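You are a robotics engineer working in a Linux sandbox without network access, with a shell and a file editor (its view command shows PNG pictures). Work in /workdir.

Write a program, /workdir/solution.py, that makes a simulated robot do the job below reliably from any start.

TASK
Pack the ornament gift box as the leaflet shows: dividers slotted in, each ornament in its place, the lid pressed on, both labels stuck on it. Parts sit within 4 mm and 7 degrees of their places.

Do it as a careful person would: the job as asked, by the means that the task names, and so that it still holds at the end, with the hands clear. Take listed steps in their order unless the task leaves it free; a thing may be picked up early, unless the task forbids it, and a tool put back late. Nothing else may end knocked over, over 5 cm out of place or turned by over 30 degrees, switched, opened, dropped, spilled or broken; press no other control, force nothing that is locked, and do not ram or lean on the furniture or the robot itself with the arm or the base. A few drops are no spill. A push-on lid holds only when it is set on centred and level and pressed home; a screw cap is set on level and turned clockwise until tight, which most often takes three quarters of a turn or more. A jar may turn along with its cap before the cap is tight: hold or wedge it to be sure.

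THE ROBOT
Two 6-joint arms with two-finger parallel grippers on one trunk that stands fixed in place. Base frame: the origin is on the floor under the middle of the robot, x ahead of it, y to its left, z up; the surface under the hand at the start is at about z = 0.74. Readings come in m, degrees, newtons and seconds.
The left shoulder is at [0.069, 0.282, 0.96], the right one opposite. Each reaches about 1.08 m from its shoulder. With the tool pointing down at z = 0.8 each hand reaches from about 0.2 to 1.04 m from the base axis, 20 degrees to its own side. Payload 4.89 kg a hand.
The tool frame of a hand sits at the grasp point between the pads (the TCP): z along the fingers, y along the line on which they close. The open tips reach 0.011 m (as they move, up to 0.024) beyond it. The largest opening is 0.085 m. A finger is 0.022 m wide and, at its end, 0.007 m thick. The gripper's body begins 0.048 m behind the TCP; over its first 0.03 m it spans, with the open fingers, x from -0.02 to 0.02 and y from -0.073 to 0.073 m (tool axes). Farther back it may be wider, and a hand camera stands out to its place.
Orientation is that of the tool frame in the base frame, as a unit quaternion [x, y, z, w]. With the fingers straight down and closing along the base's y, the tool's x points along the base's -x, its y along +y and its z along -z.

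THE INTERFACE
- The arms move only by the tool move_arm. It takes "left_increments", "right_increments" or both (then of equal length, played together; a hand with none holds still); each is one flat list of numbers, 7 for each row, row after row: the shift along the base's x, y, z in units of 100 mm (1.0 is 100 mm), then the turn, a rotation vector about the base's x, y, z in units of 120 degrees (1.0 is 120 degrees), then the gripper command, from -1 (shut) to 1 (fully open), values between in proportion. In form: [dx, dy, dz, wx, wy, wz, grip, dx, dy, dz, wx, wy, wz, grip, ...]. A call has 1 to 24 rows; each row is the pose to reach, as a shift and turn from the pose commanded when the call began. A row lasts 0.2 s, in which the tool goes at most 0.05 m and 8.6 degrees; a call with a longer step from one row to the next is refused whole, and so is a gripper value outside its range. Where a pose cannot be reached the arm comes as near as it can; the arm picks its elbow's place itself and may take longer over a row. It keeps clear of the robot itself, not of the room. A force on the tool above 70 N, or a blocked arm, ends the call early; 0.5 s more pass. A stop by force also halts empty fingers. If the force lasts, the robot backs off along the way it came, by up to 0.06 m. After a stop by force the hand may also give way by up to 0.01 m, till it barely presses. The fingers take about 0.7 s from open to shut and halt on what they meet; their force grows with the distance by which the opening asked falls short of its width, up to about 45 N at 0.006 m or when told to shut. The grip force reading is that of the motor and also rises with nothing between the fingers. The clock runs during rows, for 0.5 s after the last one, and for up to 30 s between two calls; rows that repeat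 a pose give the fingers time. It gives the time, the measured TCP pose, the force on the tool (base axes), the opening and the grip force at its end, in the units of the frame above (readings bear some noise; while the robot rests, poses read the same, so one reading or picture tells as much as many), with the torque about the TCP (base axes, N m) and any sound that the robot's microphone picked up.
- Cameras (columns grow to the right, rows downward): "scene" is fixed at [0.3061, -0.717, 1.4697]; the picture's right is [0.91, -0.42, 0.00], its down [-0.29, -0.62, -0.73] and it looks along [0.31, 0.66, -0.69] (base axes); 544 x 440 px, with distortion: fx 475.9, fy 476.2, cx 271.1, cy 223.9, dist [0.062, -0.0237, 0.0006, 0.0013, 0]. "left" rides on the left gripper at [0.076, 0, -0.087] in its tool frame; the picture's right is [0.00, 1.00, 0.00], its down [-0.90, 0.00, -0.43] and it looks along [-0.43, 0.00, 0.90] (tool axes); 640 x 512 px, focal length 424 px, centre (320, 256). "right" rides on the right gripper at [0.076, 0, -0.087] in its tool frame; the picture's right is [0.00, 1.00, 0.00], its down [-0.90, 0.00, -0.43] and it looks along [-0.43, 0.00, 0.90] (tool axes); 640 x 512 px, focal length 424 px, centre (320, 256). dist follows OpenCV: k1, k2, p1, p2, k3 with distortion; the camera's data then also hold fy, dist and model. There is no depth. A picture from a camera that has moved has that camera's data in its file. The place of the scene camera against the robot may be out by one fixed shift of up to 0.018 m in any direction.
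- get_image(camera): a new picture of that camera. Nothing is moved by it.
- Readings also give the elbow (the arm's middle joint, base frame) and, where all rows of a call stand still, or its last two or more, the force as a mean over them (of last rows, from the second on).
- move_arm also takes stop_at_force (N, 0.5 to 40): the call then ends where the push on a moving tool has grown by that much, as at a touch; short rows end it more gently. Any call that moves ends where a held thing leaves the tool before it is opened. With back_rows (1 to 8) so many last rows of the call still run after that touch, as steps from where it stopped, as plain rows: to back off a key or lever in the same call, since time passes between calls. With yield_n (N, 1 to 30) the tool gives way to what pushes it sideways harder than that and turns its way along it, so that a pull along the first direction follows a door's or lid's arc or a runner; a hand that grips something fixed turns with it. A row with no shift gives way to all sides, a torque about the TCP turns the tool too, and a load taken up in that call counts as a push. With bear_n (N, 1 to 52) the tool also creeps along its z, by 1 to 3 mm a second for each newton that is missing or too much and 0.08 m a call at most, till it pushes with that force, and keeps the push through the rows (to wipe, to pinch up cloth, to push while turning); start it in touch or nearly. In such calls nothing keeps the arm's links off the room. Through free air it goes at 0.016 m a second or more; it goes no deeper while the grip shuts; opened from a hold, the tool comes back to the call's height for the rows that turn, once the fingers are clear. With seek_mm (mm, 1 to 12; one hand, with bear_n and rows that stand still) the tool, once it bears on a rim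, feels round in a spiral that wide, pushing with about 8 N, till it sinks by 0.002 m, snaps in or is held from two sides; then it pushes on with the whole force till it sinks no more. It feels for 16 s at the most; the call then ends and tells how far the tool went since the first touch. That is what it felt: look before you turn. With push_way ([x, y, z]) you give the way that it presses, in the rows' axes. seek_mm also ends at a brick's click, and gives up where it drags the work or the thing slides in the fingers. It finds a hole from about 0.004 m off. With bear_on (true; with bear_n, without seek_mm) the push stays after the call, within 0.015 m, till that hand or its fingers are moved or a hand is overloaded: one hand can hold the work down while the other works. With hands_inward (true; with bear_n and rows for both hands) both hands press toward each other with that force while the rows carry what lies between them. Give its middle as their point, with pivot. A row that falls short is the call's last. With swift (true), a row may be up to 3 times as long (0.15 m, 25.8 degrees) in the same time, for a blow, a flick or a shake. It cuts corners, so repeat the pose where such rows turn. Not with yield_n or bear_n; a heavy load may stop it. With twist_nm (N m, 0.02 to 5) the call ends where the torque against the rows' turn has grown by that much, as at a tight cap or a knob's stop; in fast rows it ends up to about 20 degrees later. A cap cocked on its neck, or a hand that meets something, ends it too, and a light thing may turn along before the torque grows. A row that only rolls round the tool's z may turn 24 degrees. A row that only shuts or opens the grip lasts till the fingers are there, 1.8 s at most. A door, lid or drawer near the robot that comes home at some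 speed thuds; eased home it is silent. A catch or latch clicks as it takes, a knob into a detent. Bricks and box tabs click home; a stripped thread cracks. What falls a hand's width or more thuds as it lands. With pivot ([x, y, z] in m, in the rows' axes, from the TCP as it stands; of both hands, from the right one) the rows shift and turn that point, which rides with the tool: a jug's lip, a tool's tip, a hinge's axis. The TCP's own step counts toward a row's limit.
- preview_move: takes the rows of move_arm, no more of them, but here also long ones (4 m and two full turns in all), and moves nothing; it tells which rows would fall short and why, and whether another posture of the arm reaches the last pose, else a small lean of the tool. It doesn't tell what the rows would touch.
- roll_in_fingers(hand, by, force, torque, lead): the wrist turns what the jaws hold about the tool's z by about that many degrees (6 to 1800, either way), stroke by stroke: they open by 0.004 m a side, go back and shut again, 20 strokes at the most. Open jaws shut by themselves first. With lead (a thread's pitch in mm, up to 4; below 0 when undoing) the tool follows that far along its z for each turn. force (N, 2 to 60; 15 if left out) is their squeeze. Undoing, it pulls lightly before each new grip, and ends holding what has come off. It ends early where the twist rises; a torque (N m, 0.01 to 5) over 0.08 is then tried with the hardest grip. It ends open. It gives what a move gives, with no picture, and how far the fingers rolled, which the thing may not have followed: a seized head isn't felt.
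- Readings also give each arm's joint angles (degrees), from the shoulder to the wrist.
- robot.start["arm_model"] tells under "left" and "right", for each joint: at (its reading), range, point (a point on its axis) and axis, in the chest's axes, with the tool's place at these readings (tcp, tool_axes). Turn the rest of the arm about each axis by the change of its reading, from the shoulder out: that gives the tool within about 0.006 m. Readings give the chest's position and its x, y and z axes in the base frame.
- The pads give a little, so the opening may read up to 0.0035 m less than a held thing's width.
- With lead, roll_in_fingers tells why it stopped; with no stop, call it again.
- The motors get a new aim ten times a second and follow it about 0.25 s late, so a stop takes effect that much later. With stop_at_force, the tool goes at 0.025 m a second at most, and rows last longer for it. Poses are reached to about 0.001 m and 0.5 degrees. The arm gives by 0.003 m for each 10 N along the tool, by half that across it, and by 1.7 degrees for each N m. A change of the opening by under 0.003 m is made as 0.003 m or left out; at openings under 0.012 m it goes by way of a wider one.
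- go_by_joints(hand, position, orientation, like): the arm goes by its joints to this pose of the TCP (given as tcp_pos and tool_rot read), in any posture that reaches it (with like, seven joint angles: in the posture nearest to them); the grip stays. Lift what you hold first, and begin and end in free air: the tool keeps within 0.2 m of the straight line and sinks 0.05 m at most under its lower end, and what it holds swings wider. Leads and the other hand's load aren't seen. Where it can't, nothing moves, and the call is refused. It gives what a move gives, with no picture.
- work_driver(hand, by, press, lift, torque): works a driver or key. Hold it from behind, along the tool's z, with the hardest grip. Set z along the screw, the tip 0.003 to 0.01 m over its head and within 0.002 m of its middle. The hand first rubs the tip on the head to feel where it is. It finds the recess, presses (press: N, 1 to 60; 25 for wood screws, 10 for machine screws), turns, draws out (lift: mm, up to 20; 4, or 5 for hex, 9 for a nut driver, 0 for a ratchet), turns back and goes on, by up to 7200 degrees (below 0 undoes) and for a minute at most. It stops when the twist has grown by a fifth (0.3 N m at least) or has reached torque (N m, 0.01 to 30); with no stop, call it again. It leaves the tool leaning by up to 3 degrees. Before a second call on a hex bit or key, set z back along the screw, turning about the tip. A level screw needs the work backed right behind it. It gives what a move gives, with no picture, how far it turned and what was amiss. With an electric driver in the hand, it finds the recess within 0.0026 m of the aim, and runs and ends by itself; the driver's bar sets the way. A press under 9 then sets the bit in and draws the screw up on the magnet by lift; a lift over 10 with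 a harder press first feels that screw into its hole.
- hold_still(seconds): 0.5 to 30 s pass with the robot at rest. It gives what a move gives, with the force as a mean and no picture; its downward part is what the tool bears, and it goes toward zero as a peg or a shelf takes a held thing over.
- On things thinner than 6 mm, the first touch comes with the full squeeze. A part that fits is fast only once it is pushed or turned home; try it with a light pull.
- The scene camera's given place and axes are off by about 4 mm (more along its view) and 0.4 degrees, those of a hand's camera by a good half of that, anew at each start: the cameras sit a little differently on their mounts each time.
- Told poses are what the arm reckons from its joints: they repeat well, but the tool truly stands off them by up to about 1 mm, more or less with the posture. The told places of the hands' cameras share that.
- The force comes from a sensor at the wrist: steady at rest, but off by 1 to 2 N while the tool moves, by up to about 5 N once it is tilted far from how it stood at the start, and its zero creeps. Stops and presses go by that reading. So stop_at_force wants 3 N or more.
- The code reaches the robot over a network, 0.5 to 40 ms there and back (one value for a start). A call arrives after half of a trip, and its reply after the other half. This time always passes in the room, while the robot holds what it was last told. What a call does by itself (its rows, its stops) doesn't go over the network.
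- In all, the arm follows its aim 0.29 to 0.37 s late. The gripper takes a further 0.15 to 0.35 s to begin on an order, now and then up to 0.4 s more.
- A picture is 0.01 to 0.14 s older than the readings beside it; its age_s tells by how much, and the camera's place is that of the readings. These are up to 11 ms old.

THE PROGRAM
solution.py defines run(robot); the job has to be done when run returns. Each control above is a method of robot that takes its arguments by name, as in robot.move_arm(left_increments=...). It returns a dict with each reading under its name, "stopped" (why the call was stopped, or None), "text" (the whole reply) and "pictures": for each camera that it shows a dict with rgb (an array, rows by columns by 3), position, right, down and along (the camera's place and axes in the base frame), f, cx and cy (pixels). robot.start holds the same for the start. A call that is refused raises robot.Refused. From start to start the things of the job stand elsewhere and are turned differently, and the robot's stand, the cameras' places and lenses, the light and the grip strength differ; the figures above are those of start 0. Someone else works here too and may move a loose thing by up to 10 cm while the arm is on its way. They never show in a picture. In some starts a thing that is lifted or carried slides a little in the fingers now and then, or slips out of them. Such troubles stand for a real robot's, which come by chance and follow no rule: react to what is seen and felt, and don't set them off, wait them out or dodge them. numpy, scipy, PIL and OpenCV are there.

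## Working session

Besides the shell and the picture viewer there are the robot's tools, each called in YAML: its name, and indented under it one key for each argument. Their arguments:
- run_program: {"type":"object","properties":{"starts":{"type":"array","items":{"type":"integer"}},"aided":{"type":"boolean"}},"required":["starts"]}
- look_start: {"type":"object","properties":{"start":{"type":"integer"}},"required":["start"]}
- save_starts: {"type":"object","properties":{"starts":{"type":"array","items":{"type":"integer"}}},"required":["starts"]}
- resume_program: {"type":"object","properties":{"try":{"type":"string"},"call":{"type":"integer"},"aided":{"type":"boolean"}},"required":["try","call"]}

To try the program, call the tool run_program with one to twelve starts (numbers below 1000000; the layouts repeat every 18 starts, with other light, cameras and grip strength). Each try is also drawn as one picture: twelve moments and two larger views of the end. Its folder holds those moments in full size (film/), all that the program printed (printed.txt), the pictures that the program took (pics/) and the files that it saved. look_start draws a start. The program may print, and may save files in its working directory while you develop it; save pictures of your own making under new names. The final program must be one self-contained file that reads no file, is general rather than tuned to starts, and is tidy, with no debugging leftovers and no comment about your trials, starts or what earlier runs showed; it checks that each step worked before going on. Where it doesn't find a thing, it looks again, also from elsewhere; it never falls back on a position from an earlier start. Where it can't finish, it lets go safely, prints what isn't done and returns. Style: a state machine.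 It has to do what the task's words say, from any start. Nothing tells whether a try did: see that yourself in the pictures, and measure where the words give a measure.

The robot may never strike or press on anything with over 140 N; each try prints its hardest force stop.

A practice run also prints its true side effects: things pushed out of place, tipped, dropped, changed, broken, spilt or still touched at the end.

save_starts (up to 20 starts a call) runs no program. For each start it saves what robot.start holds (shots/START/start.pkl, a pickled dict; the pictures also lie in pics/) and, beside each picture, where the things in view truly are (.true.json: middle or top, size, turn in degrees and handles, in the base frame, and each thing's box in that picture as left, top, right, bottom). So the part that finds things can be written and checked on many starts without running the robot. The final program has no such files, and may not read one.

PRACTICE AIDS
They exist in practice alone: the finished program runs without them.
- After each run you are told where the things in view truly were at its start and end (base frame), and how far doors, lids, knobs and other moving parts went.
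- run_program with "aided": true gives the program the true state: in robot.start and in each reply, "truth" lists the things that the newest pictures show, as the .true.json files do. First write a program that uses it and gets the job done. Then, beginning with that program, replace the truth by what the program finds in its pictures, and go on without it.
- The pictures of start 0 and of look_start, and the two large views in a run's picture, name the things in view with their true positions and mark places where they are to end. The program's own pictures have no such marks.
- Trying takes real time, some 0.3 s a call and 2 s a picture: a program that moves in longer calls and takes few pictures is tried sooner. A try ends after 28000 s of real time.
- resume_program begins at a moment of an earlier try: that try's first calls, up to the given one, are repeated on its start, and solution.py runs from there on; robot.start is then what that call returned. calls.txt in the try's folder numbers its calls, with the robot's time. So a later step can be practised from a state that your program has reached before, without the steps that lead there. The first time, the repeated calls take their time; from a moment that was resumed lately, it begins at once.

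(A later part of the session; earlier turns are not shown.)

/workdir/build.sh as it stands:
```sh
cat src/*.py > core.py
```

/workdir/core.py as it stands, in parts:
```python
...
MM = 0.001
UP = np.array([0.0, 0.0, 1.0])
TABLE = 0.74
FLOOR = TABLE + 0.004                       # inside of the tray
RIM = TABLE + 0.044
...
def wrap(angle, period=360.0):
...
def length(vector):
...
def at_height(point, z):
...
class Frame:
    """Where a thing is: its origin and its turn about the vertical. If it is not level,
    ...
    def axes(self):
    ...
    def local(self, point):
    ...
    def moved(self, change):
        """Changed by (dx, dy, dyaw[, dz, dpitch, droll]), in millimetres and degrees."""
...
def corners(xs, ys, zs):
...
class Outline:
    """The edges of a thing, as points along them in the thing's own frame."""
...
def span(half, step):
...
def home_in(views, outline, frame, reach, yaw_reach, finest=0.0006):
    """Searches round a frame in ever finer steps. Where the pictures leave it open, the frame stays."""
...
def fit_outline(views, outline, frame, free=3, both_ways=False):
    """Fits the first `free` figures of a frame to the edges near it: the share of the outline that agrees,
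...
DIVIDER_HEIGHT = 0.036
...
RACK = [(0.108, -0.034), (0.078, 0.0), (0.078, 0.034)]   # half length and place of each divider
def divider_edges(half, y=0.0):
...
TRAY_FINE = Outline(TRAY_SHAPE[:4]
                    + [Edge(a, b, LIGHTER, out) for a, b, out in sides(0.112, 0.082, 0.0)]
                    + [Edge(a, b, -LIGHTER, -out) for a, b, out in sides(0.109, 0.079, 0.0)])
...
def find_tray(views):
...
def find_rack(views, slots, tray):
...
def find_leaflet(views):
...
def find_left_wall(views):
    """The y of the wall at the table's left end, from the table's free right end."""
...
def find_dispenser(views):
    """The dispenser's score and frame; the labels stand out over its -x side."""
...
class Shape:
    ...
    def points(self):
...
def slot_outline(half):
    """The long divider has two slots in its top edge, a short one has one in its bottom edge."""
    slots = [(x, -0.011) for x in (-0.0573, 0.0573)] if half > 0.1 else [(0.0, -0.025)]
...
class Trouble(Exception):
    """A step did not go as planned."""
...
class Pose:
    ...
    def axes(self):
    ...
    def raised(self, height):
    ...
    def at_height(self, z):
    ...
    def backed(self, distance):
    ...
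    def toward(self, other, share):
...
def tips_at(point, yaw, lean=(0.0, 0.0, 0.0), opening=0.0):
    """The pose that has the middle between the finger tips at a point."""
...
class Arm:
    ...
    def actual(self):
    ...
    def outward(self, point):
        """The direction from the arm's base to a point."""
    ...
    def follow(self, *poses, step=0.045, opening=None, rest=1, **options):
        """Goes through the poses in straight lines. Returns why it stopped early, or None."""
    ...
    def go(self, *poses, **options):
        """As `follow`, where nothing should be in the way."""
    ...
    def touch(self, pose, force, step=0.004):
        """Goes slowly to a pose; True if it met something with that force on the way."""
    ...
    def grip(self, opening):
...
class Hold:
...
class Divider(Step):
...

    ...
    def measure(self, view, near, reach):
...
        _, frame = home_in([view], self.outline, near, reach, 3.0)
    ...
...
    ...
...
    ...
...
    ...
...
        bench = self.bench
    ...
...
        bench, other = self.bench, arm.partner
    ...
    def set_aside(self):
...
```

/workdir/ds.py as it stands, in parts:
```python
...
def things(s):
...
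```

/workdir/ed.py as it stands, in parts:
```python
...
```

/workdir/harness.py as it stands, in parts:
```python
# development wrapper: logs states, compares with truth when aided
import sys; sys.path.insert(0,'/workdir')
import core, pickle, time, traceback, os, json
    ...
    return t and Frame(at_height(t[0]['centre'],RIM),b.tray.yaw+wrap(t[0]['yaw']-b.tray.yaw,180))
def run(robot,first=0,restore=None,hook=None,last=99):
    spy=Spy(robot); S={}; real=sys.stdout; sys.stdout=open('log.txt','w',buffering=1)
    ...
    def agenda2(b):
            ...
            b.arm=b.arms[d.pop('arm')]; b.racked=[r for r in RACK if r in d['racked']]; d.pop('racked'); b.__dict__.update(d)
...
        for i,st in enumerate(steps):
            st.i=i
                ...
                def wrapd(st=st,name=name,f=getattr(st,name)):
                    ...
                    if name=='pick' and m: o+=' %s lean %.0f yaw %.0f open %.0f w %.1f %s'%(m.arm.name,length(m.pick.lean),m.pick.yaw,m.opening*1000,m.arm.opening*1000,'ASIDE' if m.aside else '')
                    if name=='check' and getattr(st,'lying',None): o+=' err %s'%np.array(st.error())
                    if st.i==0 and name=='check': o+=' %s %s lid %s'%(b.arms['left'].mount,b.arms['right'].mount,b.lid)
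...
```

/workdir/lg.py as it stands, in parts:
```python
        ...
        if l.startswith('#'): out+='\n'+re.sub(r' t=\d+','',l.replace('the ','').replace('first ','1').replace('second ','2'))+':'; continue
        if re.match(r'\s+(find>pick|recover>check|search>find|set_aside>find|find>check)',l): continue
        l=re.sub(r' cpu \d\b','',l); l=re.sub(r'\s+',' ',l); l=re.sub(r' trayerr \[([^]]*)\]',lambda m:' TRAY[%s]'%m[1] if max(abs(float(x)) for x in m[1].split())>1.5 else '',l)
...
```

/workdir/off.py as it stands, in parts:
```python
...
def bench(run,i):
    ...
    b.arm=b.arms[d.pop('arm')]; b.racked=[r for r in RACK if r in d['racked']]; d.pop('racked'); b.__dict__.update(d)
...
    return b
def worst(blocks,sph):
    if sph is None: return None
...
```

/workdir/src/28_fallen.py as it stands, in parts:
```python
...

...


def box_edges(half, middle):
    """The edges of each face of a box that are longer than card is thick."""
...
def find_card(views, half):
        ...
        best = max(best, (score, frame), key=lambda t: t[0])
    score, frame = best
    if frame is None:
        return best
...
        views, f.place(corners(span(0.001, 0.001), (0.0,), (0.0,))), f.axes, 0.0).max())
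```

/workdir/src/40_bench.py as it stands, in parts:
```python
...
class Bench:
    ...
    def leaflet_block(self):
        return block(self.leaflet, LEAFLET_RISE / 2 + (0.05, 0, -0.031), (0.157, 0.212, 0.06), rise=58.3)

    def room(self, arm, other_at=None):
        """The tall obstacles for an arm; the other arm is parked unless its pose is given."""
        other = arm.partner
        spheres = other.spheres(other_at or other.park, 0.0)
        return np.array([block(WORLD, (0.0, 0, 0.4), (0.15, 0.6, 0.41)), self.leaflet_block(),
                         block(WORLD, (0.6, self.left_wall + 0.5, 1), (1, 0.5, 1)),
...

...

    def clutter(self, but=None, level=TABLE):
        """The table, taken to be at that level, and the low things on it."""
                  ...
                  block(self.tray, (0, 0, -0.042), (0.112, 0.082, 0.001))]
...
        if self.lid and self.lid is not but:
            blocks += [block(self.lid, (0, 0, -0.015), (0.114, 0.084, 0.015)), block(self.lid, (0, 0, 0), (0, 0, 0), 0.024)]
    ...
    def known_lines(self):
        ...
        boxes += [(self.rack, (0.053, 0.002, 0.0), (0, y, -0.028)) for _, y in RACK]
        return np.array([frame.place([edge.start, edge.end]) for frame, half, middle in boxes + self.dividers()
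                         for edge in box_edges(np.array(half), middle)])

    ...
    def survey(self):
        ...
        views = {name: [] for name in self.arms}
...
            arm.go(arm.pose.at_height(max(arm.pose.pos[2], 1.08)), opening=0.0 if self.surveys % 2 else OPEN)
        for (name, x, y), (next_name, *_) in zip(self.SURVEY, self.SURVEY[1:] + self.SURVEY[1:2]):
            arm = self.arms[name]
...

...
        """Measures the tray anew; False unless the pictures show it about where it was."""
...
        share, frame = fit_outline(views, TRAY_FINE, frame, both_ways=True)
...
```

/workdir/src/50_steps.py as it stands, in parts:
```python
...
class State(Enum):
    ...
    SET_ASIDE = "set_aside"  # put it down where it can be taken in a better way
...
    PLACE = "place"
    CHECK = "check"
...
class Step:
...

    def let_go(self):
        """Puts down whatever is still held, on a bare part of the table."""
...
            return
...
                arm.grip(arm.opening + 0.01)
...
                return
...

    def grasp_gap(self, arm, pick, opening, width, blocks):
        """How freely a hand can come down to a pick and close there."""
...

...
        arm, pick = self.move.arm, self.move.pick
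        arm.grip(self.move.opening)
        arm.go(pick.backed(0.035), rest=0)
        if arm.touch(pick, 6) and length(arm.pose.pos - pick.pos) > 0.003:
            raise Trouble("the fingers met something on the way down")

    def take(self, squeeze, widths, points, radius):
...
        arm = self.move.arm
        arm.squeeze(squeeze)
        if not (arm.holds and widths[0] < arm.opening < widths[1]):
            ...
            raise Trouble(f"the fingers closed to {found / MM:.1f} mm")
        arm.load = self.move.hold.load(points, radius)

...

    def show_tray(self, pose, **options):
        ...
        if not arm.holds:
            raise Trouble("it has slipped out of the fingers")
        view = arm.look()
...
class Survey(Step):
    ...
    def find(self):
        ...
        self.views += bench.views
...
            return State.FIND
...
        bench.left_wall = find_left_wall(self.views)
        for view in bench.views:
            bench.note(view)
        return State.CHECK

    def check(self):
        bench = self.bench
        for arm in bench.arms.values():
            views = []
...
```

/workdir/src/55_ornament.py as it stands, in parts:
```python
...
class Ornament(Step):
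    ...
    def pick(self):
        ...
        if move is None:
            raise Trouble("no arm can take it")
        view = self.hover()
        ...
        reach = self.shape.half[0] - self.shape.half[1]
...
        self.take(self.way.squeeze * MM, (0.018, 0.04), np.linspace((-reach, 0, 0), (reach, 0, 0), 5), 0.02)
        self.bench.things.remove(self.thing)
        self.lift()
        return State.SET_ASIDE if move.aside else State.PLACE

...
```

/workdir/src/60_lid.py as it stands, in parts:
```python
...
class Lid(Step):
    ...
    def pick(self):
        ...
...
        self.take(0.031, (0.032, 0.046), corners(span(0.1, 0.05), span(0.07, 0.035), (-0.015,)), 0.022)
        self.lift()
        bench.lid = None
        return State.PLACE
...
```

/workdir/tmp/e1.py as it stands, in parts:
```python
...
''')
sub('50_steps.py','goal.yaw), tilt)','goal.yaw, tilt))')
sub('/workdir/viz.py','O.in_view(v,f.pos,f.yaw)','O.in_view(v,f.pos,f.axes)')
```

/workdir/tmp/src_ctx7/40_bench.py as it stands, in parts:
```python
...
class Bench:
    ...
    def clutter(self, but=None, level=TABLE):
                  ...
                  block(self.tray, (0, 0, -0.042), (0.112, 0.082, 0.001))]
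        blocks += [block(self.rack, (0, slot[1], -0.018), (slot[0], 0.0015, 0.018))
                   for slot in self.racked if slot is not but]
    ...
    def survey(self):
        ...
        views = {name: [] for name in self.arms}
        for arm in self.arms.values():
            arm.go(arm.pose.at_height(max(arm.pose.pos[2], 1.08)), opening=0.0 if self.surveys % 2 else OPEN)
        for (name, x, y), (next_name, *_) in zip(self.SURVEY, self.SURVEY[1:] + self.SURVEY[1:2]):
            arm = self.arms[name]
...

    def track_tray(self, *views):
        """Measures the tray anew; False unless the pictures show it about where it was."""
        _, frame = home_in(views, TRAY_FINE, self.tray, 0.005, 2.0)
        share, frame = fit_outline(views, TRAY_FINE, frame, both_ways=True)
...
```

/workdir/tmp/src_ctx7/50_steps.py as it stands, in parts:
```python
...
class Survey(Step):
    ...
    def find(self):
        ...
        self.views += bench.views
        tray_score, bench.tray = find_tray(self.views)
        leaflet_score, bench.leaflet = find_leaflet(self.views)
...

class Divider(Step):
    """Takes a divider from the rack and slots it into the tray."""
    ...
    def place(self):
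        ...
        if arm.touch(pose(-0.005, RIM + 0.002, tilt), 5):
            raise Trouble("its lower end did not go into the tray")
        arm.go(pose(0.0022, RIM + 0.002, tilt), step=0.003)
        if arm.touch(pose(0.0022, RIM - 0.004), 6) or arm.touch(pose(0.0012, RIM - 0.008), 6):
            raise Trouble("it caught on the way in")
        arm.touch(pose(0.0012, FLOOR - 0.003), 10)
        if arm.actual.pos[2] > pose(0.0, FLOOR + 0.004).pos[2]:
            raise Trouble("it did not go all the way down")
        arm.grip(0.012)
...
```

```bash
cd /workdir && cat > tmp/e2.py <<'EOF'
import sys; sys.path.insert(0,'/workdir')
from ed import *
f='28_fallen.py'
cut(f,'    if best[1] is None:',None,'''    score, frame = best
    if frame is None:
        return best
    return score, max(frame, rolled(frame, 180), key=lambda f: 0.12 * f.axes[2, 2] + slot_outline(half).score(
        views, f.place(corners(span(0.001, 0.001), (0.0,), (0.0,))), f.axes, 0.0).max())
''')
sub(f,'''def box_edges(''','''def rolled(frame, angle):
    """A divider's frame, turned about its middle line."""
    turned, middle = replace(frame, roll=wrap(frame.roll + angle)), -DIVIDER_HEIGHT / 2 * UP
    return replace(turned, pos=turned.pos + frame.place(middle) - turned.place(middle))


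def box_edges(''')
f='40_bench.py'
sub(f,'''    def clutter(self, but=None, level=TABLE):''','''    def dividers(self, but=None):
        """Frame, half sizes and middle of the dividers that stand in the rack or the tray."""
        return ([(self.rack, (slot[0], 0.0015, 0.018), (0, slot[1], -0.018)) for slot in self.racked if slot is not but]
                + [(self.in_tray(place), (half, 0.0015, 0.018), (0, 0, -0.018)) for half, place in self.slotted])

    def clutter(self, but=None, level=TABLE):''')
cut(f,'        blocks += [block(self.rack, (0, slot[1]','        if self.lid and self.lid is not but','''        blocks += [block(frame, middle, half) for frame, half, middle in self.dividers(but)]
        blocks += [block(self.tray, (x, 0, -0.022), (0.0015, 0.082, 0.022)) for x in (-0.1105, 0.1105)]
        blocks += [block(self.tray, (0, y, -0.022), (0.112, 0.0015, 0.022)) for y in (-0.0805, 0.0805)]
''')
cut(f,'        boxes += [(self.rack, (half, 0.0015','        return np.array([frame.place','')
sub(f,'for frame, half, middle in boxes\n','for frame, half, middle in boxes + self.dividers()\n')
sub(f,'''        for arm in self.arms.values():
            arm.go(arm.pose.at_height(max(arm.pose.pos[2], 1.08)), opening=0.0 if self.surveys % 2 else OPEN)
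''','''        for arm in (self.arm, self.arm.partner):
            if self.rack:
                self.travel(arm, arm.park, arm.partner.pose)
            arm.go(arm.pose.at_height(max(arm.pose.pos[2], 1.08)), opening=0.0 if self.surveys % 2 else OPEN)
''')
f='50_steps.py'
sub(f,'''    PLACE = "place"''','''    HAND_OVER = "hand_over"
    PLACE = "place"''')
cut(f,'    def let_go(self):','    def grasp_gap','''    def let_go(self):
        """Puts down whatever is still held, on a bare part of the table."""
        bench, arm = self.bench, self.bench.arm
        if arm.load is None or not arm.holds:
            return
        hold = Hold.of(Frame(arm.pose.pos, 0.0), arm.pose)
        blocks = np.vstack([bench.room(arm), bench.clutter()[1:]])
        for spot, yaw in itertools.product(bench.free_spots(), sorted(span(180, 30), key=abs)):
            low = hold.pose(arm, Frame(spot + 0.026 * UP, yaw))
            if bench.is_free(arm, [low], arm.opening + 0.01, blocks) and self.can_go(arm, low.at_height(CRUISE)):
                bench.travel(arm, low.at_height(CRUISE))
                arm.touch(low, 4)
                arm.grip(arm.opening + 0.01)
                arm.go(arm.pose.backed(0.05), step=0.012)
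                return
        raise Trouble("there is no room to put it down")

''')
cut(f,'    def take(self, squeeze','        arm.squeeze(squeeze)','''    def come_down(self):
        """Goes on from `hover` to the pick."""
        arm, pick = self.move.arm, self.move.pick
        arm.grip(self.move.opening)
        arm.go(pick.backed(0.035), rest=0)
        if arm.touch(pick, 6) and length(arm.pose.pos - pick.pos) > 0.003:
            raise Trouble("the fingers met something on the way down")

    def take(self, squeeze, widths, points, radius):
        """Grips the part, which has spheres of that radius round its points."""
        arm = self.move.arm
''')
sub(f,'''        arm.load = self.move.hold.load(points, radius)
        arm.go(pick.backed(0.06), step=0.012, rest=0)
''','''        arm.load = self.move.hold.load(points, radius)

    def lift(self):
        self.move.arm.go(self.move.pick.backed(0.06), step=0.012, rest=0)
''')
cut(f,'        tray_score, bench.tray = find_tray','    def check(self):\n        bench = self.bench\n        for arm in bench.arms','''        tray_score, tray = find_tray(self.views)
        leaflet_score, leaflet = find_leaflet(self.views)
        dispenser_score, dispenser = find_dispenser(self.views)
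        rack_score, rack = find_rack(self.views, RACK, tray) if tray else (0.0, None)
        if tray_score < 0.3 or min(leaflet_score, dispenser_score, rack_score) < 0.15:
            return State.FIND
        bench.tray, bench.leaflet, bench.dispenser, bench.rack = tray, leaflet, dispenser, rack
        bench.left_wall = find_left_wall(self.views)
        for view in bench.views:
            bench.note(view)
        return State.CHECK

''')
cut(f,'class Divider(Step):',None,'')
open('/workdir/src/50_steps.py','w').write(open('/workdir/src/50_steps.py').read().rstrip()+'\n') if 0 else None
sub('55_ornament.py','''        self.take(self.way.squeeze * MM, (0.018, 0.04), np.linspace((-reach, 0, 0), (reach, 0, 0), 5), 0.02)
        self.bench.things.remove(self.thing)
''','''        self.come_down()
        self.take(self.way.squeeze * MM, (0.018, 0.04), np.linspace((-reach, 0, 0), (reach, 0, 0), 5), 0.02)
        self.bench.things.remove(self.thing)
        self.lift()
''')
sub('60_lid.py','''        self.take(0.031, (0.032, 0.046), corners(span(0.1, 0.05), span(0.07, 0.035), (-0.015,)), 0.022)
        bench.lid = None
''','''        self.come_down()
        self.take(0.031, (0.032, 0.046), corners(span(0.1, 0.05), span(0.07, 0.035), (-0.015,)), 0.022)
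        self.lift()
        bench.lid = None
''')
sub('/workdir/harness.py',"        for i,st in enumerate(steps):","        if restore: b.slotted=[(s.half,s.place_in_tray) for s in steps[1:min(first,4)]]\n        for i,st in enumerate(steps):")
sub('/workdir/off.py',"    return b\n","    b.slotted=[(s.half,s.place_in_tray) for s in agenda(b)[1:min(i,4)]]\n    return b\n")
EOF
python3 tmp/e2.py && python3 - <<'EOF'
s=open('/workdir/src/50_steps.py').read().rstrip()+'\n'; open('/workdir/src/50_steps.py','w').write(s)
EOF
cat > src/52_divider.py <<'EOF'


class Divider(Step):
    """Takes a divider from the rack, or from where it has fallen, and slots it into the tray."""

    def __init__(self, bench, name, slot, x):
        super().__init__(bench, name)
        self.slot, self.half = slot, slot[0]
        self.place_in_tray = (x, 0.0, DIVIDER_HEIGHT, 90.0 if x else 0.0)
        self.outline = Outline(divider_edges(self.half), 0.004)
        self.frame = None
        self.next_move = None   # of the other hand, if this one cannot slot it in as it holds it
        self.attempts = 0

    # ---- finding it

    def measure(self, view, near, reach):
        """Its frame as it stands in the rack."""
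        _, frame = home_in([view], self.outline, near, reach, 3.0)
        share, frame = fit_outline([view], self.outline, frame)
        return frame if share > 0.45 else None

    def pick_out(self, views):
        """Its score and frame, wherever it lies."""
        return find_card([without(view, self.bench.known_lines()) for view in views], self.half)

    def find(self):
        bench = self.bench
        if self.slot not in bench.racked:
            return self.find_fallen()
        expected = Frame(bench.rack.place((0.0, self.slot[1], 0.0)), bench.rack.yaw)
        view = bench.look_at(expected.pos, 0.26, slant=15)
        bench.note(view)
        self.frame = self.measure(view, expected, 0.012)
        if self.frame is None:
            return State.SEARCH
        bench.rack = Frame(self.frame.place((0.0, -self.slot[1], 0.0)), self.frame.yaw)
        return State.PICK

    def find_fallen(self):
        bench = self.bench
        views = bench.look_round(at_height(self.frame.pos, TABLE + 0.02))
        bench.track_tray(*views, reach=0.02)
        for view in views:
            bench.note(view)
        score, frame = self.pick_out(views)
        if score < 0.58:
            return State.SEARCH
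        self.frame = frame
        off_place = bench.in_tray(self.place_in_tray).local(frame.place(corners((-self.half, self.half), (0,), (0,))))
        return State.CHECK if np.abs(off_place[:, 1:]).max() < 0.005 else State.PICK

    def search(self):
        bench = self.bench
        super().search()
        score, frame = find_rack(bench.views, bench.racked, bench.tray)
        if score > 0.15:
            bench.rack = frame
        if self.slot not in bench.racked:
            self.frame = self.pick_out(bench.views)[1] or self.frame
        return State.FIND

    # ---- choosing a grip

    @staticmethod
    def holding(offset, twist, lean, width=0.0):
        return Hold(tips_at((offset, 0.0, -0.018 + abs(lean) * 0.00012), twist, (lean, 0.0, 0.0), width))

    def insertions(self, arm):
        """The ways in which an arm can slot it in, the best first: cost, hold, turn and the pose over the tray."""
        goal, room, ways = self.bench.in_tray(self.place_in_tray), self.bench.room(arm), []
        offsets = (0.022, -0.022, 0.045, -0.045) if self.place_in_tray[0] else (0.0, 0.03, -0.03)
        for lean, offset, twist, turned in itertools.product((0, 15, -15, 30, -30, 42, -42, 52, -52), offsets,
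                                                             (0, 180), (0, 180)):
            hold = self.holding(offset, twist, lean)
            put = hold.pose(arm, goal.moved((0, 0, turned)))
            if (abs(offset - 0.05 * np.tan(np.radians(lean))) < self.half + 0.01
                    and self.bench.is_free(arm, [put, put.raised(0.06)], 0.0, room)):
                cost = 100 * abs(lean) + 3000 * abs(offset) + abs(put.yaw - arm.outward(put.pos))
                ways.append((cost, hold, turned, put.raised(0.06)))
        return sorted(ways, key=lambda way: way[0])

    def plan_direct(self):
        """A pinch of its faces; if it lies aslant, closing the fingers may set it straighter."""
        bench, moves = self.bench, []
        for rank, arm in enumerate(bench.nearer_first(self.frame.pos)):
            blocks = np.vstack([bench.room(arm), bench.clutter(but=self.slot)])
            righting = [-np.sign(self.frame.roll) * skew for skew in (0, 12, 24) if skew <= abs(self.frame.roll)]
            for (cost, hold, turned, over), skew in itertools.product(self.insertions(arm), righting):
                pick, opening = hold.pose(arm, rolled(self.frame, skew)), 0.018 + 0.0006 * abs(skew)
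                if (length(pick.lean) < 58 and self.grasp_gap(arm, pick, opening, 0.0, blocks) >= 0
                        and bench.is_free(arm, [pick.backed(0.06)], 0.0, blocks)):
                    cost += 700 * rank + abs(pick.yaw - arm.outward(pick.pos)) + 150 * abs(skew)
                    moves.append((cost, len(moves), Move(arm, pick, opening, hold, turn=turned), over))
        return next((move for _, _, move, over in sorted(moves) if self.can_go(move.arm, move.pick.backed(0.05), over)), None)

    def plan_handover(self):
        """Any grip, on its faces or across its width, and the move with which the other hand takes over."""
        bench = self.bench
        arms = [(arm, np.vstack([bench.room(arm), bench.clutter()]), self.insertions(arm.partner)[:24])
                for arm in bench.nearer_first(self.frame.pos)]
        offsets = sorted(span(self.half - 0.015, 0.015), key=lambda offset: abs(abs(offset) - 0.04))
        for skew, lean, offset, side, twist, (arm, blocks, ways) in itertools.product(
                (0, 12, -12), (0, 20, -20), offsets, (90, -90, 180, 0), (0, 180), arms):
            width = DIVIDER_HEIGHT if side % 180 else 0.0
            hold, opening = self.holding(offset, twist, lean, width), 0.045 if width else 0.024
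            pick = hold.pose(arm, rolled(self.frame, side + skew))
            if (length(pick.lean) < 50 and self.grasp_gap(arm, pick.backed(0.003), opening, width, blocks) >= 0
                    and self.can_go(arm, pick.backed(0.05))):
                for meeting, taking in self.meetings(arm, hold, side, offset, ways):
                    return Move(arm, pick, opening, hold, rolled(meeting, side)), taking
        raise Trouble("no arm can take it")

    def meetings(self, arm, hold, side, offset, ways):
        """Frames in the air at which the other hand can pinch it, each with that hand's move."""
        bench, other = self.bench, arm.partner
        blocks = np.vstack([bench.room(arm), bench.clutter()])
        for x, yaw, roll in itertools.product((0.52, 0.62), (0, 180, 30, 210, -30, 150), (-side / 2, side / 2)):
            meeting = Frame(np.array([x, 0.0, CRUISE + abs(side) * 0.0003]), yaw, roll=roll)
            giving = hold.pose(arm, rolled(meeting, side))
            if length(giving.lean) > 20 + abs(side) / 2 or not bench.is_free(arm, [giving, giving.backed(0.06)], 0.05, blocks):
                continue
            room = np.vstack([bench.room(other, giving), bench.clutter()])
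            for _, pinch, turned, _ in ways:
                pick = pinch.pose(other, meeting)
                apart = abs(pinch.tool.pos[0] + 0.024 * pinch.tool.axes[0, 2] - offset)
                if apart > 0.04 and self.grasp_gap(other, pick, 0.03, 0.0, room) > 0.01:
                    yield meeting, Move(other, pick, 0.03, pinch, turn=turned)

    # ---- moving it

    def pick(self):
        bench, direct = self.bench, self.plan_direct()
        self.move, self.next_move = (direct, None) if direct else self.plan_handover()
        move, view = self.move, self.hover()
        if self.slot in bench.racked:
            frame = self.measure(view, self.frame, 0.004)
            if frame is None:
                return State.FIND
            move.pick = move.hold.pose(move.arm, frame)
        elif card_outline(self.half, 0.004).score([view], self.frame.pos[None], self.frame.axes, 0.002)[0] < 0.3:
            return State.FIND
        self.come_down()
        if move.opening > DIVIDER_HEIGHT:
            frame = move.hold.frame(move.pick)
            move.arm.touch(move.pick.backed(-0.008), 4, step=0.002)
            move.pick = move.arm.pose.backed(0.0018)
            move.arm.go(move.pick)
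            move.hold = Hold.of(frame, move.pick)
        self.close()
        bench.racked = [slot for slot in bench.racked if slot is not self.slot]
        self.lift()
        return State.HAND_OVER if self.next_move else State.PLACE

    def close(self):
        squeeze, widths = (0.0325, (0.033, 0.039)) if self.move.opening > DIVIDER_HEIGHT else (0.0, (0.0005, 0.006))
        self.take(squeeze, widths, corners(span(self.half, self.half / 4), (0,), (-0.018,)), 0.022)
        self.attempts = 0

    def hand_over(self):
        bench, giving, taking = self.bench, self.move, self.next_move
        bench.travel(giving.arm, giving.hold.pose(giving.arm, giving.aside))
        if not giving.arm.holds:
            raise Trouble("it has slipped out of the fingers")
        bench.travel(taking.arm, taking.pick.backed(0.05), giving.arm.pose, opening=taking.opening)
        self.move = taking
        try:
            self.come_down()
            self.close()
        except Trouble:
            self.move, bench.arm = giving, giving.arm
            taking.arm.follow(taking.pick.backed(0.06), step=0.012)
            raise
        self.next_move = None
        giving.arm.grip(giving.opening + 0.01)
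        giving.arm.go(giving.arm.pose.backed(0.06), step=0.012)
        return State.PLACE

    def set_aside(self):
        """Stands it on the table, to be measured and taken anew."""
        self.let_go()
        self.frame = Frame(self.move.arm.pose.pos, 0.0)
        return State.FIND

    def place(self):
        bench, move, arm = self.bench, self.move, self.move.arm

        def pose(along, bottom, tilt=0.0, across=0.0):
            goal = bench.in_tray(self.place_in_tray).moved((0, 0, move.turn))
            return move.hold.pose(arm, Frame(at_height(goal.place((along, across, 0)), bottom + DIVIDER_HEIGHT), goal.yaw, tilt))

        self.show_tray(pose(0.0, RIM + 0.03))
        self.attempts += 1
        tilt = np.degrees(0.006 / self.half)
        arm.go(pose(-0.005, RIM + 0.014, tilt), step=0.02)
        if arm.touch(pose(-0.005, RIM + 0.002, tilt), 5):
            raise Trouble("its lower end did not go into the tray")
        arm.go(pose(0.0022, RIM + 0.002, tilt), step=0.003)
        if arm.touch(pose(0.0022, RIM - 0.004), 6) or arm.touch(pose(0.0012, RIM - 0.008), 6):
            raise Trouble("it caught on the way in")
        for across in MM * np.array([0, 1, -1, 2, -2]):
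            if across:
                arm.go(pose(0.0012, 0.0, across=across).at_height(arm.pose.pos[2] + 0.004), step=0.002)
            arm.touch(pose(0.0012, FLOOR - 0.003, across=across), 12)
            if arm.actual.pos[2] < pose(0.0, FLOOR + 0.004).pos[2]:
                arm.grip(0.012)
                arm.go(arm.pose.backed(0.04), step=0.015, rest=0)
                return State.CHECK
        raise Trouble("it did not go all the way down")

    def check(self):
        bench = self.bench
        if not bench.track_tray(bench.look_at(bench.tray.pos, 0.26, bench.arm, slant=15)):
            bench.refind_tray(bench.arm)
        self.frame, arm = bench.in_tray(self.place_in_tray), bench.arm
        yaw = arm.outward(self.frame.pos) + wrap(self.frame.yaw - arm.outward(self.frame.pos), 180)
        for x in (-0.035, 0.035):
            if not -0.004 < self.feel_top(arm, self.frame.place((x, 0.0, 0.0)), yaw, 6) < 0.003:
                return State.FIND
        bench.slotted.append((self.half, self.place_in_tray))
        return State.DONE

    def recover(self):
        arm = self.move.arm if self.move and self.move.arm.load is not None else self.bench.arm
        if arm.load is not None:
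            self.frame = self.move.hold.frame(arm.actual)
        carried = arm.load is not None and arm.holds
        if arm.pose.pos[2] < CRUISE - 0.03:
            arm.follow(arm.pose.raised(0.05) if carried else arm.pose.backed(0.05), step=0.015)
        self.bench.arm = arm
        if not carried:
            arm.load = None
            return State.FIND
        if self.next_move:
            return State.HAND_OVER
        return State.PLACE if self.attempts < 2 else State.SET_ASIDE
EOF
python3 - <<'EOF'
from ed import *
sub('40_bench.py','''    def track_tray(self, *views):
        """Measures the tray anew; False unless the pictures show it about where it was."""
        _, frame = home_in(views, TRAY_FINE, self.tray, 0.005, 2.0)''','''    def track_tray(self, *views, reach=0.005):
        """Measures the tray anew; False unless the pictures show it about where it was."""
        _, frame = home_in(views, TRAY_FINE, self.tray, reach, 400 * reach)''')
sub('40_bench.py','''        other = arm.partner
        if length(other.pose.pos - other.park.pos) > 0.01:
            self.travel(other, other.park, arm.pose)''','''        other = arm.partner
        if length(other.pose.pos - other.park.pos) > 0.01:
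            self.travel(other, other.park, arm.pose)''')
EOF
sh build.sh; cat > t_fall3.py <<'EOF'
from t_fall import *
from off import bench
import sys,time
np.set_printoptions(precision=1)
C=list(cases())
try: F=pickle.load(open('tmp/fallen.pkl','rb'))
except: F={}
for i in [int(a) for a in sys.argv[1:]] or range(len(C)):
    R,k,ns=C[i]; j=i%3; b=bench(R,j+1); b.racked=list(RACK[j+1:]); V=[lv(R,n) for n in ns]; b.slotted=[]
    st=agenda(b)[j+1]
    if i not in F:
        b.track_tray(*V,reach=.02); F[i]=(b.tray,st.pick_out(V)[1])
    b.tray,st.frame=F[i]; t0=time.process_time(); f=st.frame
    o='%d pitch %.0f roll %.0f z %.0f: '%(i,f.pitch,f.roll,(f.place((0,0,-.018))[2]-TABLE)*1000)
    def d(m): return '%s lean %.0f off %.0f open %.0f'%(m.arm.name,length(m.pick.lean),m.hold.tool.pos[0]*1000,m.opening*1000)
    m=st.plan_direct()
    try:
        if m: o+='direct '+d(m)
        else:
            m,n=st.plan_handover(); o+='HAND '+d(m)+' -> '+d(n)+' at %s %.0f'%(m.aside.pos*1000,m.aside.yaw)
    except Trouble as e: o+=str(e)
    print(o,'cpu %.1f'%(time.process_time()-t0),flush=True)
pickle.dump(F,open('tmp/fallen.pkl','wb'))
EOF
python3 t_fall3.py
```

```text
0 pitch -12 roll -6 z 44: direct right lean 14 off 0 open 18 cpu 1.0
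1 pitch 0 roll 2 z 18: direct right lean 30 off -57 open 18 cpu 1.0
2 pitch 0 roll 100 z 19: HAND right lean 10 off -45 open 45 -> left lean 45 off 22 open 30 at [532.7 -22.  907. ] 210 cpu 0.8
3 pitch -0 roll -90 z 2: HAND right lean 0 off 45 open 45 -> left lean 45 off 0 open 30 at [520.  -25.5 907. ] 0 cpu 0.6
4 pitch -0 roll 0 z 32: direct right lean 0 off -22 open 18 cpu 0.9
5 pitch 22 roll 93 z 35: HAND right lean 22 off -45 open 45 -> left lean 45 off 22 open 30 at [532.7 -22.  907. ] 210 cpu 0.7
6 pitch 0 roll 1 z 18: direct right lean 1 off 0 open 18 cpu 0.9
7 pitch 0 roll -90 z 2: no arm can take it cpu 1.7
8 pitch 1 roll 104 z 12: HAND right lean 14 off -45 open 45 -> left lean 45 off 22 open 30 at [532.7 -22.  907. ] 210 cpu 0.7
9 pitch -12 roll -92 z 38: HAND left lean 12 off -45 open 45 -> right lean 45 off 0 open 30 at [507.3  22.  907. ] 210 cpu 0.6
10 pitch -22 roll 96 z 36: HAND right lean 23 off -45 open 45 -> left lean 45 off 22 open 30 at [532.7 -22.  907. ] 210 cpu 0.6
11 pitch -12 roll 3 z 69: direct right lean 12 off -22 open 18 cpu 0.8
12 pitch 12 roll -9 z 44: direct right lean 15 off -30 open 18 cpu 0.8
13 pitch 16 roll -94 z 28: HAND right lean 16 off -45 open 45 -> left lean 45 off 22 open 30 at [520.  -25.5 907. ] 0 cpu 0.5
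14 pitch -18 roll -90 z 32: HAND right lean 18 off -45 open 45 -> left lean 45 off 22 open 30 at [520.  -25.5 907. ] 0 cpu 0.6
15 pitch 0 roll 1 z 18: direct right lean 1 off 0 open 18 cpu 0.8
16 pitch 4 roll 5 z 50: direct right lean 6 off -22 open 18 cpu 0.8
17 pitch 0 roll 0 z 17: direct right lean 1 off -22 open 18 cpu 0.8
```

```bash
cd /workdir && python3 - <<'EOF'
from ed import *
sub('/workdir/harness.py','hook=None,last=99):','hook=None,last=99,lost=None,drop=False):')
sub('/workdir/harness.py',"        for i,st in enumerate(steps):","""        if lost: b.racked=list(RACK[first:]); steps[first].frame=Frame(np.array([*lost,TABLE]),0.)
        if drop:
            for st in steps[1:4]:
                def place(st=st,f=st.place):
                    if hasattr(st,'dropped'): return f()
                    st.dropped=1; arm=st.move.arm; rng=np.random.default_rng(int(abs(b.tray.pos[0])*1e6)+len(b.racked))
                    goal=st.move.hold.pose(arm,b.in_tray(st.place_in_tray).moved((0,0,st.move.turn))).at_height(CRUISE-.02)
                    b.travel(arm,arm.pose.at_height(CRUISE).toward(goal,rng.uniform(.1,1)),rest=0); l=arm.load; arm.grip(.03); arm.grip(0.); arm.load=l
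                    raise Trouble('test drop')
                st.place=place
        for i,st in enumerate(steps):""")
sub('/workdir/harness.py',"                    if name=='check' and getattr(st,'lying'","""                    if name=='find' and isinstance(st,Divider) and st.slot not in b.racked and st.frame:
                        c=st.frame.place((0,0,-.018)); xs=[x for x in spy.truth or [] if x['name'].endswith(' divider')]
                        o+=' LOOSE p%.0f r%.0f z%.0f'%(st.frame.pitch,st.frame.roll,(c[2]-TABLE)*1000)
                        if xs: x=min(xs,key=lambda x:length(c-x['centre'])); o+=' e%.1f t%d'%(length(c-x['centre'])*1000,x['tilt'])
                    if name=='check' and getattr(st,'lying'""")
sub('/workdir/lg.py',r"if re.match(r'\s+(find>pick|",r"if 'LOOSE' not in l and re.match(r'\s+(find>pick|")
from viz import *
v=lv('runs/053_start10',60); print([x for x in v.truth if x['name']=='long divider'])
EOF
tail -3 runs/053_start10/calls.txt; sed -n 58,63p runs/053_start10/calls.txt | cut -c1-100; sh sol.sh "first=1,last=1,restore='/workdir/runs/053_start10/state01.pkl',lost=(0.75,0.0)"
```

```text
[{'name': 'long divider', 'centre': [0.766, 0.029, 0.741], 'size': [0.216, 0.003, 0.036], 'yaw': -89.0, 'tilt': 90, 'foot_top_z': [0.74, 0.743]}]
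102 206.6 s move_arm
103 206.6 s get_image
104 211.7 s move_arm
58 128.5 s get_image
59 132.6 s move_arm
60 132.6 s get_image
61 134.7 s move_arm
62 134.7 s get_image
63 138.8 s move_arm
```

resume_program:
  try: "053_start10"
  call: 60
  aided: true

```text
start 10: the program ran to its end; ended at 237 s after 51 calls; force stops 0; side effects: none; picture: runs/054_start10/film.png
truly, at the start (base frame, m): large kraft tray middle [0.525, -0.004, 0.762], turned 124.0 degrees; long divider middle [0.814, 0.046, 0.764], turned -111.0 degrees; short divider middle [0.846, 0.034, 0.764], turned -111.0 degrees; short divider middle [0.878, 0.022, 0.764], turned -111.0 degrees; red bauble middle [0.514, 0.184, 0.76], turned -7.0 degrees; red bauble middle [0.738, -0.014, 0.76], turned 80.0 degrees; gold bauble middle [0.907, 0.21, 0.764], turned -176.0 degrees; gold bauble middle [0.729, 0.133, 0.76], turned 116.0 degrees; red yarn ball middle [0.849, 0.233, 0.76], turned 60.0 degrees; red yarn ball middle [1.006, 0.402, 0.756], turned 176.0 degrees; gilded pine cone middle [0.773, 0.37, 0.759], turned 180.0 degrees; gilded pine cone middle [0.773, 0.25, 0.759], turned 0.0 degrees; berry sprig middle [0.775, 0.462, 0.757], turned -170.0 degrees; cinnamon bundle middle [0.624, 0.433, 0.756], turned -2.0 degrees; berry sprig middle [1.003, 0.325, 0.754], turned -111.0 degrees; cinnamon bundle middle [0.926, 0.47, 0.752], turned -163.0 degrees
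truly, at the end (base frame, m): large kraft tray middle [0.526, -0.005, 0.762], turned 124.0 degrees; long divider middle [0.526, -0.005, 0.762], turned 124.0 degrees; short divider middle [0.847, 0.034, 0.764], turned -111.0 degrees; short divider middle [0.879, 0.022, 0.764], turned -111.0 degrees; red bauble middle [0.514, 0.184, 0.76], turned -7.0 degrees; red bauble middle [0.673, -0.044, 0.757], turned -164.0 degrees; gold bauble middle [0.907, 0.21, 0.764], turned -176.0 degrees; gold bauble middle [0.688, 0.125, 0.756], turned 93.0 degrees; red yarn ball middle [0.849, 0.233, 0.76], turned 60.0 degrees; red yarn ball middle [1.006, 0.402, 0.756], turned 176.0 degrees; gilded pine cone middle [0.773, 0.37, 0.759], turned 180.0 degrees; gilded pine cone middle [0.773, 0.25, 0.759], turned 0.0 degrees; berry sprig middle [0.775, 0.462, 0.757], turned -170.0 degrees; cinnamon bundle middle [0.624, 0.433, 0.756], turned -2.0 degrees; berry sprig middle [1.003, 0.325, 0.754], turned -111.0 degrees; cinnamon bundle middle [0.926, 0.47, 0.752], turned -163.0 degrees
The box is packed.
calls 89 pics 8 t 237.1
```

```bash
cd /workdir; python3 lg.py 54; python3 mv.py 54:10 50 75; sh sol.sh "last=3,drop=True"
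```

```text
===== 054_start10

#1 long divider  @38: find>pick @47 cpu 12 LOOSE p0 r-90 z2 e2.0 t90; pick>hand_over @57 right yaw 91 open 45 w 35.9 ASIDE; ! 63 LEFT w 2.7; hand_over>place @66; ok @88;The box is packed.;calls 89 pics 8 t 237.1;
50 r t169 [765.9 73.8 815.1] F [ 0.8 -0.4 -0.7] w 45.1 rows 2  
51 r t170 [766. 74. 800.5] F [ 1.5 -1.1 -0.7] w 45.1 rows 1  
52 r t172 [766.3 73.7 765.5] F [ 0.3 0.4 -0.3] w 45.1 rows 9 stop 6 
53 r t173 [766.1 73.8 762.2] F [ 0.8 -0.1 1. ] w 45.1 rows 5 stop 4 ! 4 (right  force on the tool changed 
54 r t174 [766.1 73.9 764.2] F [ 0.6 -0.7 -0.7] w 45.1 rows 2  
55 r t176 [766.1 73.9 764.3] F [ 0.8 -0.9 -0.5] w 35.9 rows 2  
56 r t177 [766.1 73.9 764.3] F [ 0.8 -0.8 -0.6] w 35.9 rows 2  
57 r t179 [766.2 73.7 823.8] F [ 1.2 -0.3 -1. ] w 35.9 rows 6  
58 r t183 [565.4 -28.4 909.1] F [ 1.1 -0.9 0.6] w 35.7 rows 18  
59 l t187 [519.9 39.4 945.9] F [ 1.7 1. -0.8] w 30.0 rows 11  
60 l t188 [520. 39.5 946.1] F [ 1.7 1.1 -0.8] w 30.0 rows 2  
61 l t188 [519.4 29.2 935.8] F [ 1.7 1.4 -0.5] w 30.0 rows 1  
62 l t191 [520. 3.9 911.3] F [ 1.7 1.2 -0.5] w 30.0 rows 9 stop 6 
63 l t193 [520.2 3.9 911.8] F [ 2.6 0.8 -0.5] w 2.7 rows 2  ! 2 (right  held thing left the tool; 
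64 l t194 [520.2 3.9 911.7] F [ 2.4 0.9 -0.6] w 2.7 rows 2  
65 r t195 [565.1 -28.7 909.8] F [ 0.2 -1.3 0.9] w 55.2 rows 2  
66 r t197 [565.1 -71. 952. ] F [ 0.4 -1. 0.1] w 55.2 rows 6  
67 r t200 [ 399.8 -460. 1079.6] F [ 0. -0.1 -0.9] w 55.2 rows 13  
68 l t204 [526.2 -2.9 856.2] F [0.2 0.1 0.2] w 2.7 rows 14  
70 l t206 [498.1 39. 855.7] F [0.5 0.1 0.1] w 2.7 rows 4  
72 l t207 [525.9 -2.9 856.4] F [ 0.5 0.7 -0.3] w 2.7 rows 3  
73 l t208 [522.1 -0.6 839.8] F [0.3 0. 0.2] w 2.7 rows 2  
74 l t210 [521.9 -0.5 827.9] F [0.2 0.2 0.3] w 2.7 rows 4 stop 5 
75 l t211 [526.4 -6.5 827.8] F [-0.1 0.7 0.3] w 2.7 rows 4  
```

View /workdir/runs/054_start10/film.png

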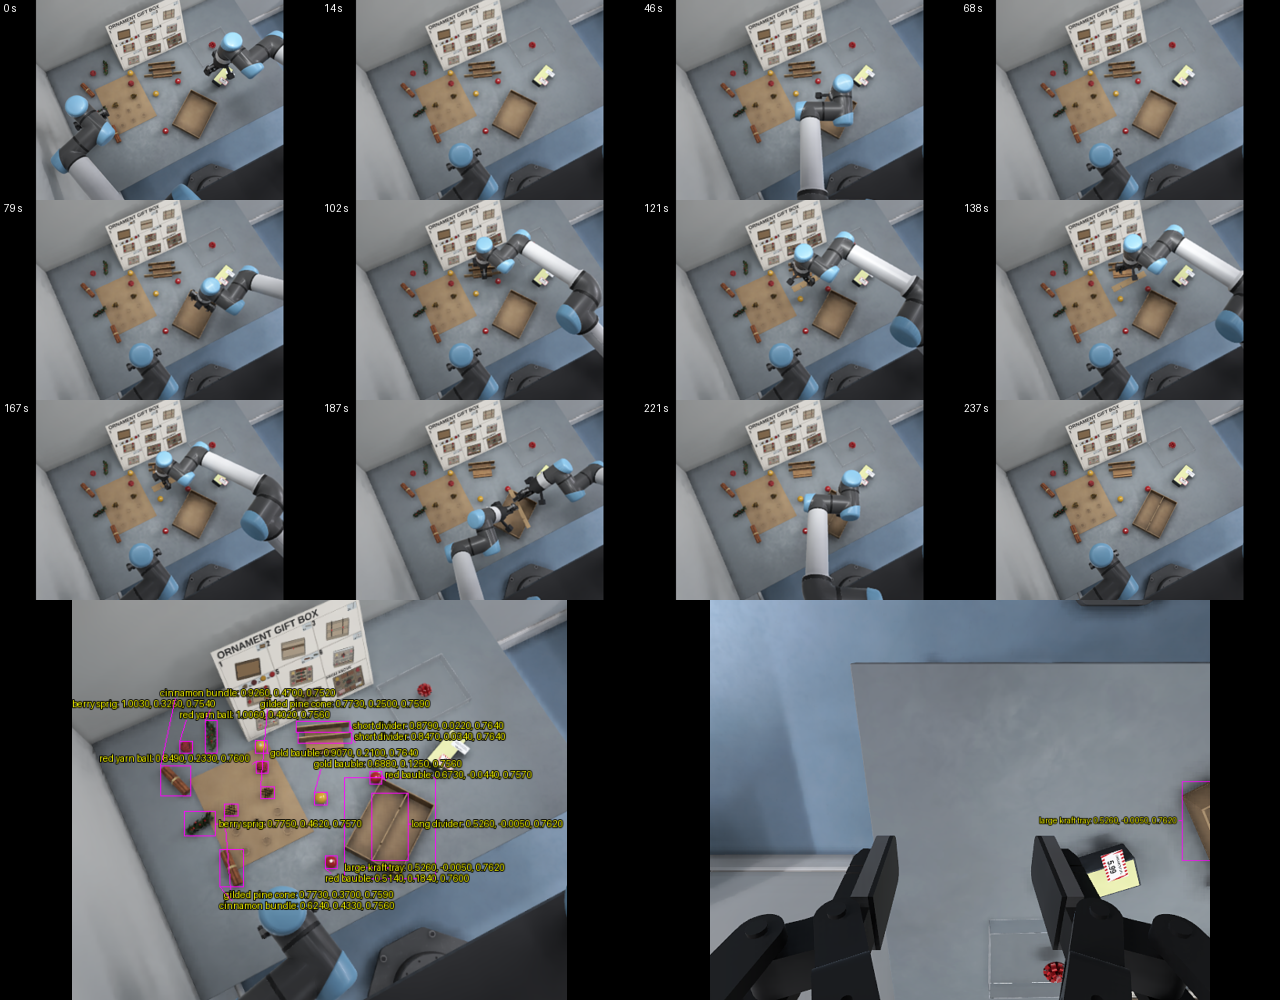

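```bash
cd /workdir && python3 sm.py 52; python3 lg.py 52:2 17 18; python3 mv.py 52:2 445 475; python3 tr.py 52:2 label 439 520
```

```text
052_start0 1:FAIL F4 <the right arm stopped in row 4 (right hand> <the right arm fell short>x3 LEFT2
052_start1 4:0,1 C2 | 5:2,1 | 6:-1,-1 | 7:1,-1 | 8:0,-1 | 9:-1,-0 | 10:2,-0 | 11:0,-2 | 12:1,3 | 13:0,3 A1 | 14:0,0 | 15:1,0 A1 | 17:1,2 | 18:1,-0
052_start2 4:2,-0 | 5:1,0 | 6:0,-0 | 7:2,-0 | 8:1,-2 | 9:-2,-1 | 10:-1,1 | 11:-1,-2 t119 | 12:1,2 | 13:0,3 | 14:0,-1 | 15:-1,0 | 17:6,-2 | 18:6,5
052_start4 1:F1 <the right arm stopped in row 6 (right hand> LEFT2 | 3:<it did not go all the way down> <the tray was not where it had been> | 4:-1,-1 | 5:-1,-0 | 6:-1,-1 | 7:1,0 | 8:2,0 | 9:1,-0 | 10:3,-2 | 11:2,-1 | 12:-1,2 | 13:FAIL F5 <no arm can take it>x6 | 14:-1,-0 | 15:-0,0 A1 | 17:5,-1 | 18:1,-1
052_start5 0:F5 | 4:1,1 | 5:2,2 | 6:2,-1 | 7:1,-1 | 8:1,-1 | 9:-2,-1 | 10:0,-1 | 11:-0,0 | 12:2,1 | 13:2,2 A1 | 14:0,0 C2 | 15:1,0 A1 | 16:S1 | 17:-3,-3 | 18:1,-2
052_start8 4:-2,1 C2 | 5:-1,1 | 6:-0,-0 | 7:1,-0 | 8:1,0 | 9:1,-1 | 10:-1,-2 | 11:-0,0 | 12:-2,3 | 13:-0,4 A1 | 14:0,-1 | 15:1,0 | 16:F1 | 17:-1,-2 | 18:-1,-2
===== 052_start2

#17 price label  @439: pk @449 left lean 45 yaw 103 open 33 w 0.3; place>check @477 TRAY[0.2 -2.2 -0.4]; ok @480 seen 0.77 [6 -1.9 0 ] 0.0;
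#18 caution label  @480: pk @493 left lean 38 yaw 103 open 36 w 0.3; place>check @526 TRAY[-1.3 2.4 1.7]; ok @529 seen 0.81 [6 5 0.] 1.7;Not done: the second red bauble (it seems to be 6 mm and 0 degrees off its place); the price label (it seems to be 6 mm and 0 degrees off its place); the caution label (it seems to be 8 mm and 2 degrees off its place);calls 530 pics 111 t 995.8;
446 l t830 [ 452.7 -240.9 797.9] F [-1.2 0.4 -2.3] w 32.6 rows 8 stop 5 
447 l t832 [ 452.6 -240.9 797.9] F [-1.4 0.3 -2.1] w 0.3 rows 2  
448 l t835 [ 453.1 -241.3 847.8] F [-1.3 0.2 -2.4] w 0.3 rows 12  
450 l t840 [527.7 -2.6 880.1] F [ 0.4 -0.4 1.2] w 0.3 rows 22  
451 l t843 [548.9 65.8 868.4] F [-0.1 -0.7 1.7] w 0.3 rows 9  
453 r t848 [353.5 -38.2 827. ] F [-0.5 -0.7 1.8] w 0.0 rows 17  
454 r t850 [353.9 -38.2 808.3] F [0.3 0.3 3.2] w 0.0 rows 8 stop 5 ! 8 (right  force on the tool changed 
455 r t852 [353.8 -38.2 806.9] F [-0.4 -0.6 12. ] w 0.0 rows 5  
457 l t853 [549.2 68.1 848.6] F [-0.1 -0.4 2.1] w 0.3 rows 1  
458 l t857 [539. 69.2 815. ] F [ 0.5 -0.1 0.4] w 0.3 rows 15  
459 l t858 [539.1 69.1 811.5] F [0.4 0. 1.1] w 0.3 rows 7 stop 8 ! 5 (left  force on the tool changed 
460 l t859 [539. 68.9 812.7] F [ 0.5 -0.3 0.2] w 0.3 rows 2  
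461 l t861 [538.7 68.9 812.7] F [-0.1 0.2 0.8] w 6.8 rows 2  
462 l t862 [538.6 68.9 812.8] F [-0.1 -0.3 1. ] w 13.6 rows 2  
463 l t864 [538.5 68.9 812.9] F [-0.1 0. 0.7] w 19.7 rows 2  
464 l t865 [538.5 68.9 813. ] F [-0.1 0.3 0.9] w 27.5 rows 2  
465 l t867 [539.2 69.4 813.1] F [-0.2 0. 1. ] w 35.7 rows 2  
466 l t868 [539.7 68.6 813.2] F [0. 0.2 0.3] w 45.6 rows 2  
467 l t870 [538.9 68.8 832.8] F [ 0. -0.4 0.5] w 45.6 rows 8  
468 l t872 [530.6 69.8 822.5] F [0.1 0.2 1. ] w 26.9 rows 5  
469 l t875 [530.6 69.5 810.2] F [0.3 0. 2. ] w 26.9 rows 11 stop 10 ! 11 (left  force on the tool changed 
470 l t876 [531. 70.3 820.9] F [-0.1 0.1 0.5] w 26.9 rows 4  
471 l t878 [530.8 70.2 821.9] F [-0.2 -0.2 0.4] w 0.0 rows 5  
472 l t881 [531.3 69.5 810.1] F [0.2 0.3 2. ] w 0.0 rows 11 stop 10 ! 11 (left  force on the tool changed 
473 l t883 [530.3 69.9 822.7] F [-0.3 -0.2 0.7] w 0.0 rows 5  
474 l t884 [530.9 69.9 879.9] F [-0.4 -0.2 0.6] w 0.0 rows 3  
475 r t886 [353.4 -38.2 832.9] F [-0.4 -0.6 1.1] w 0.0 rows 9  
0439 check 
```

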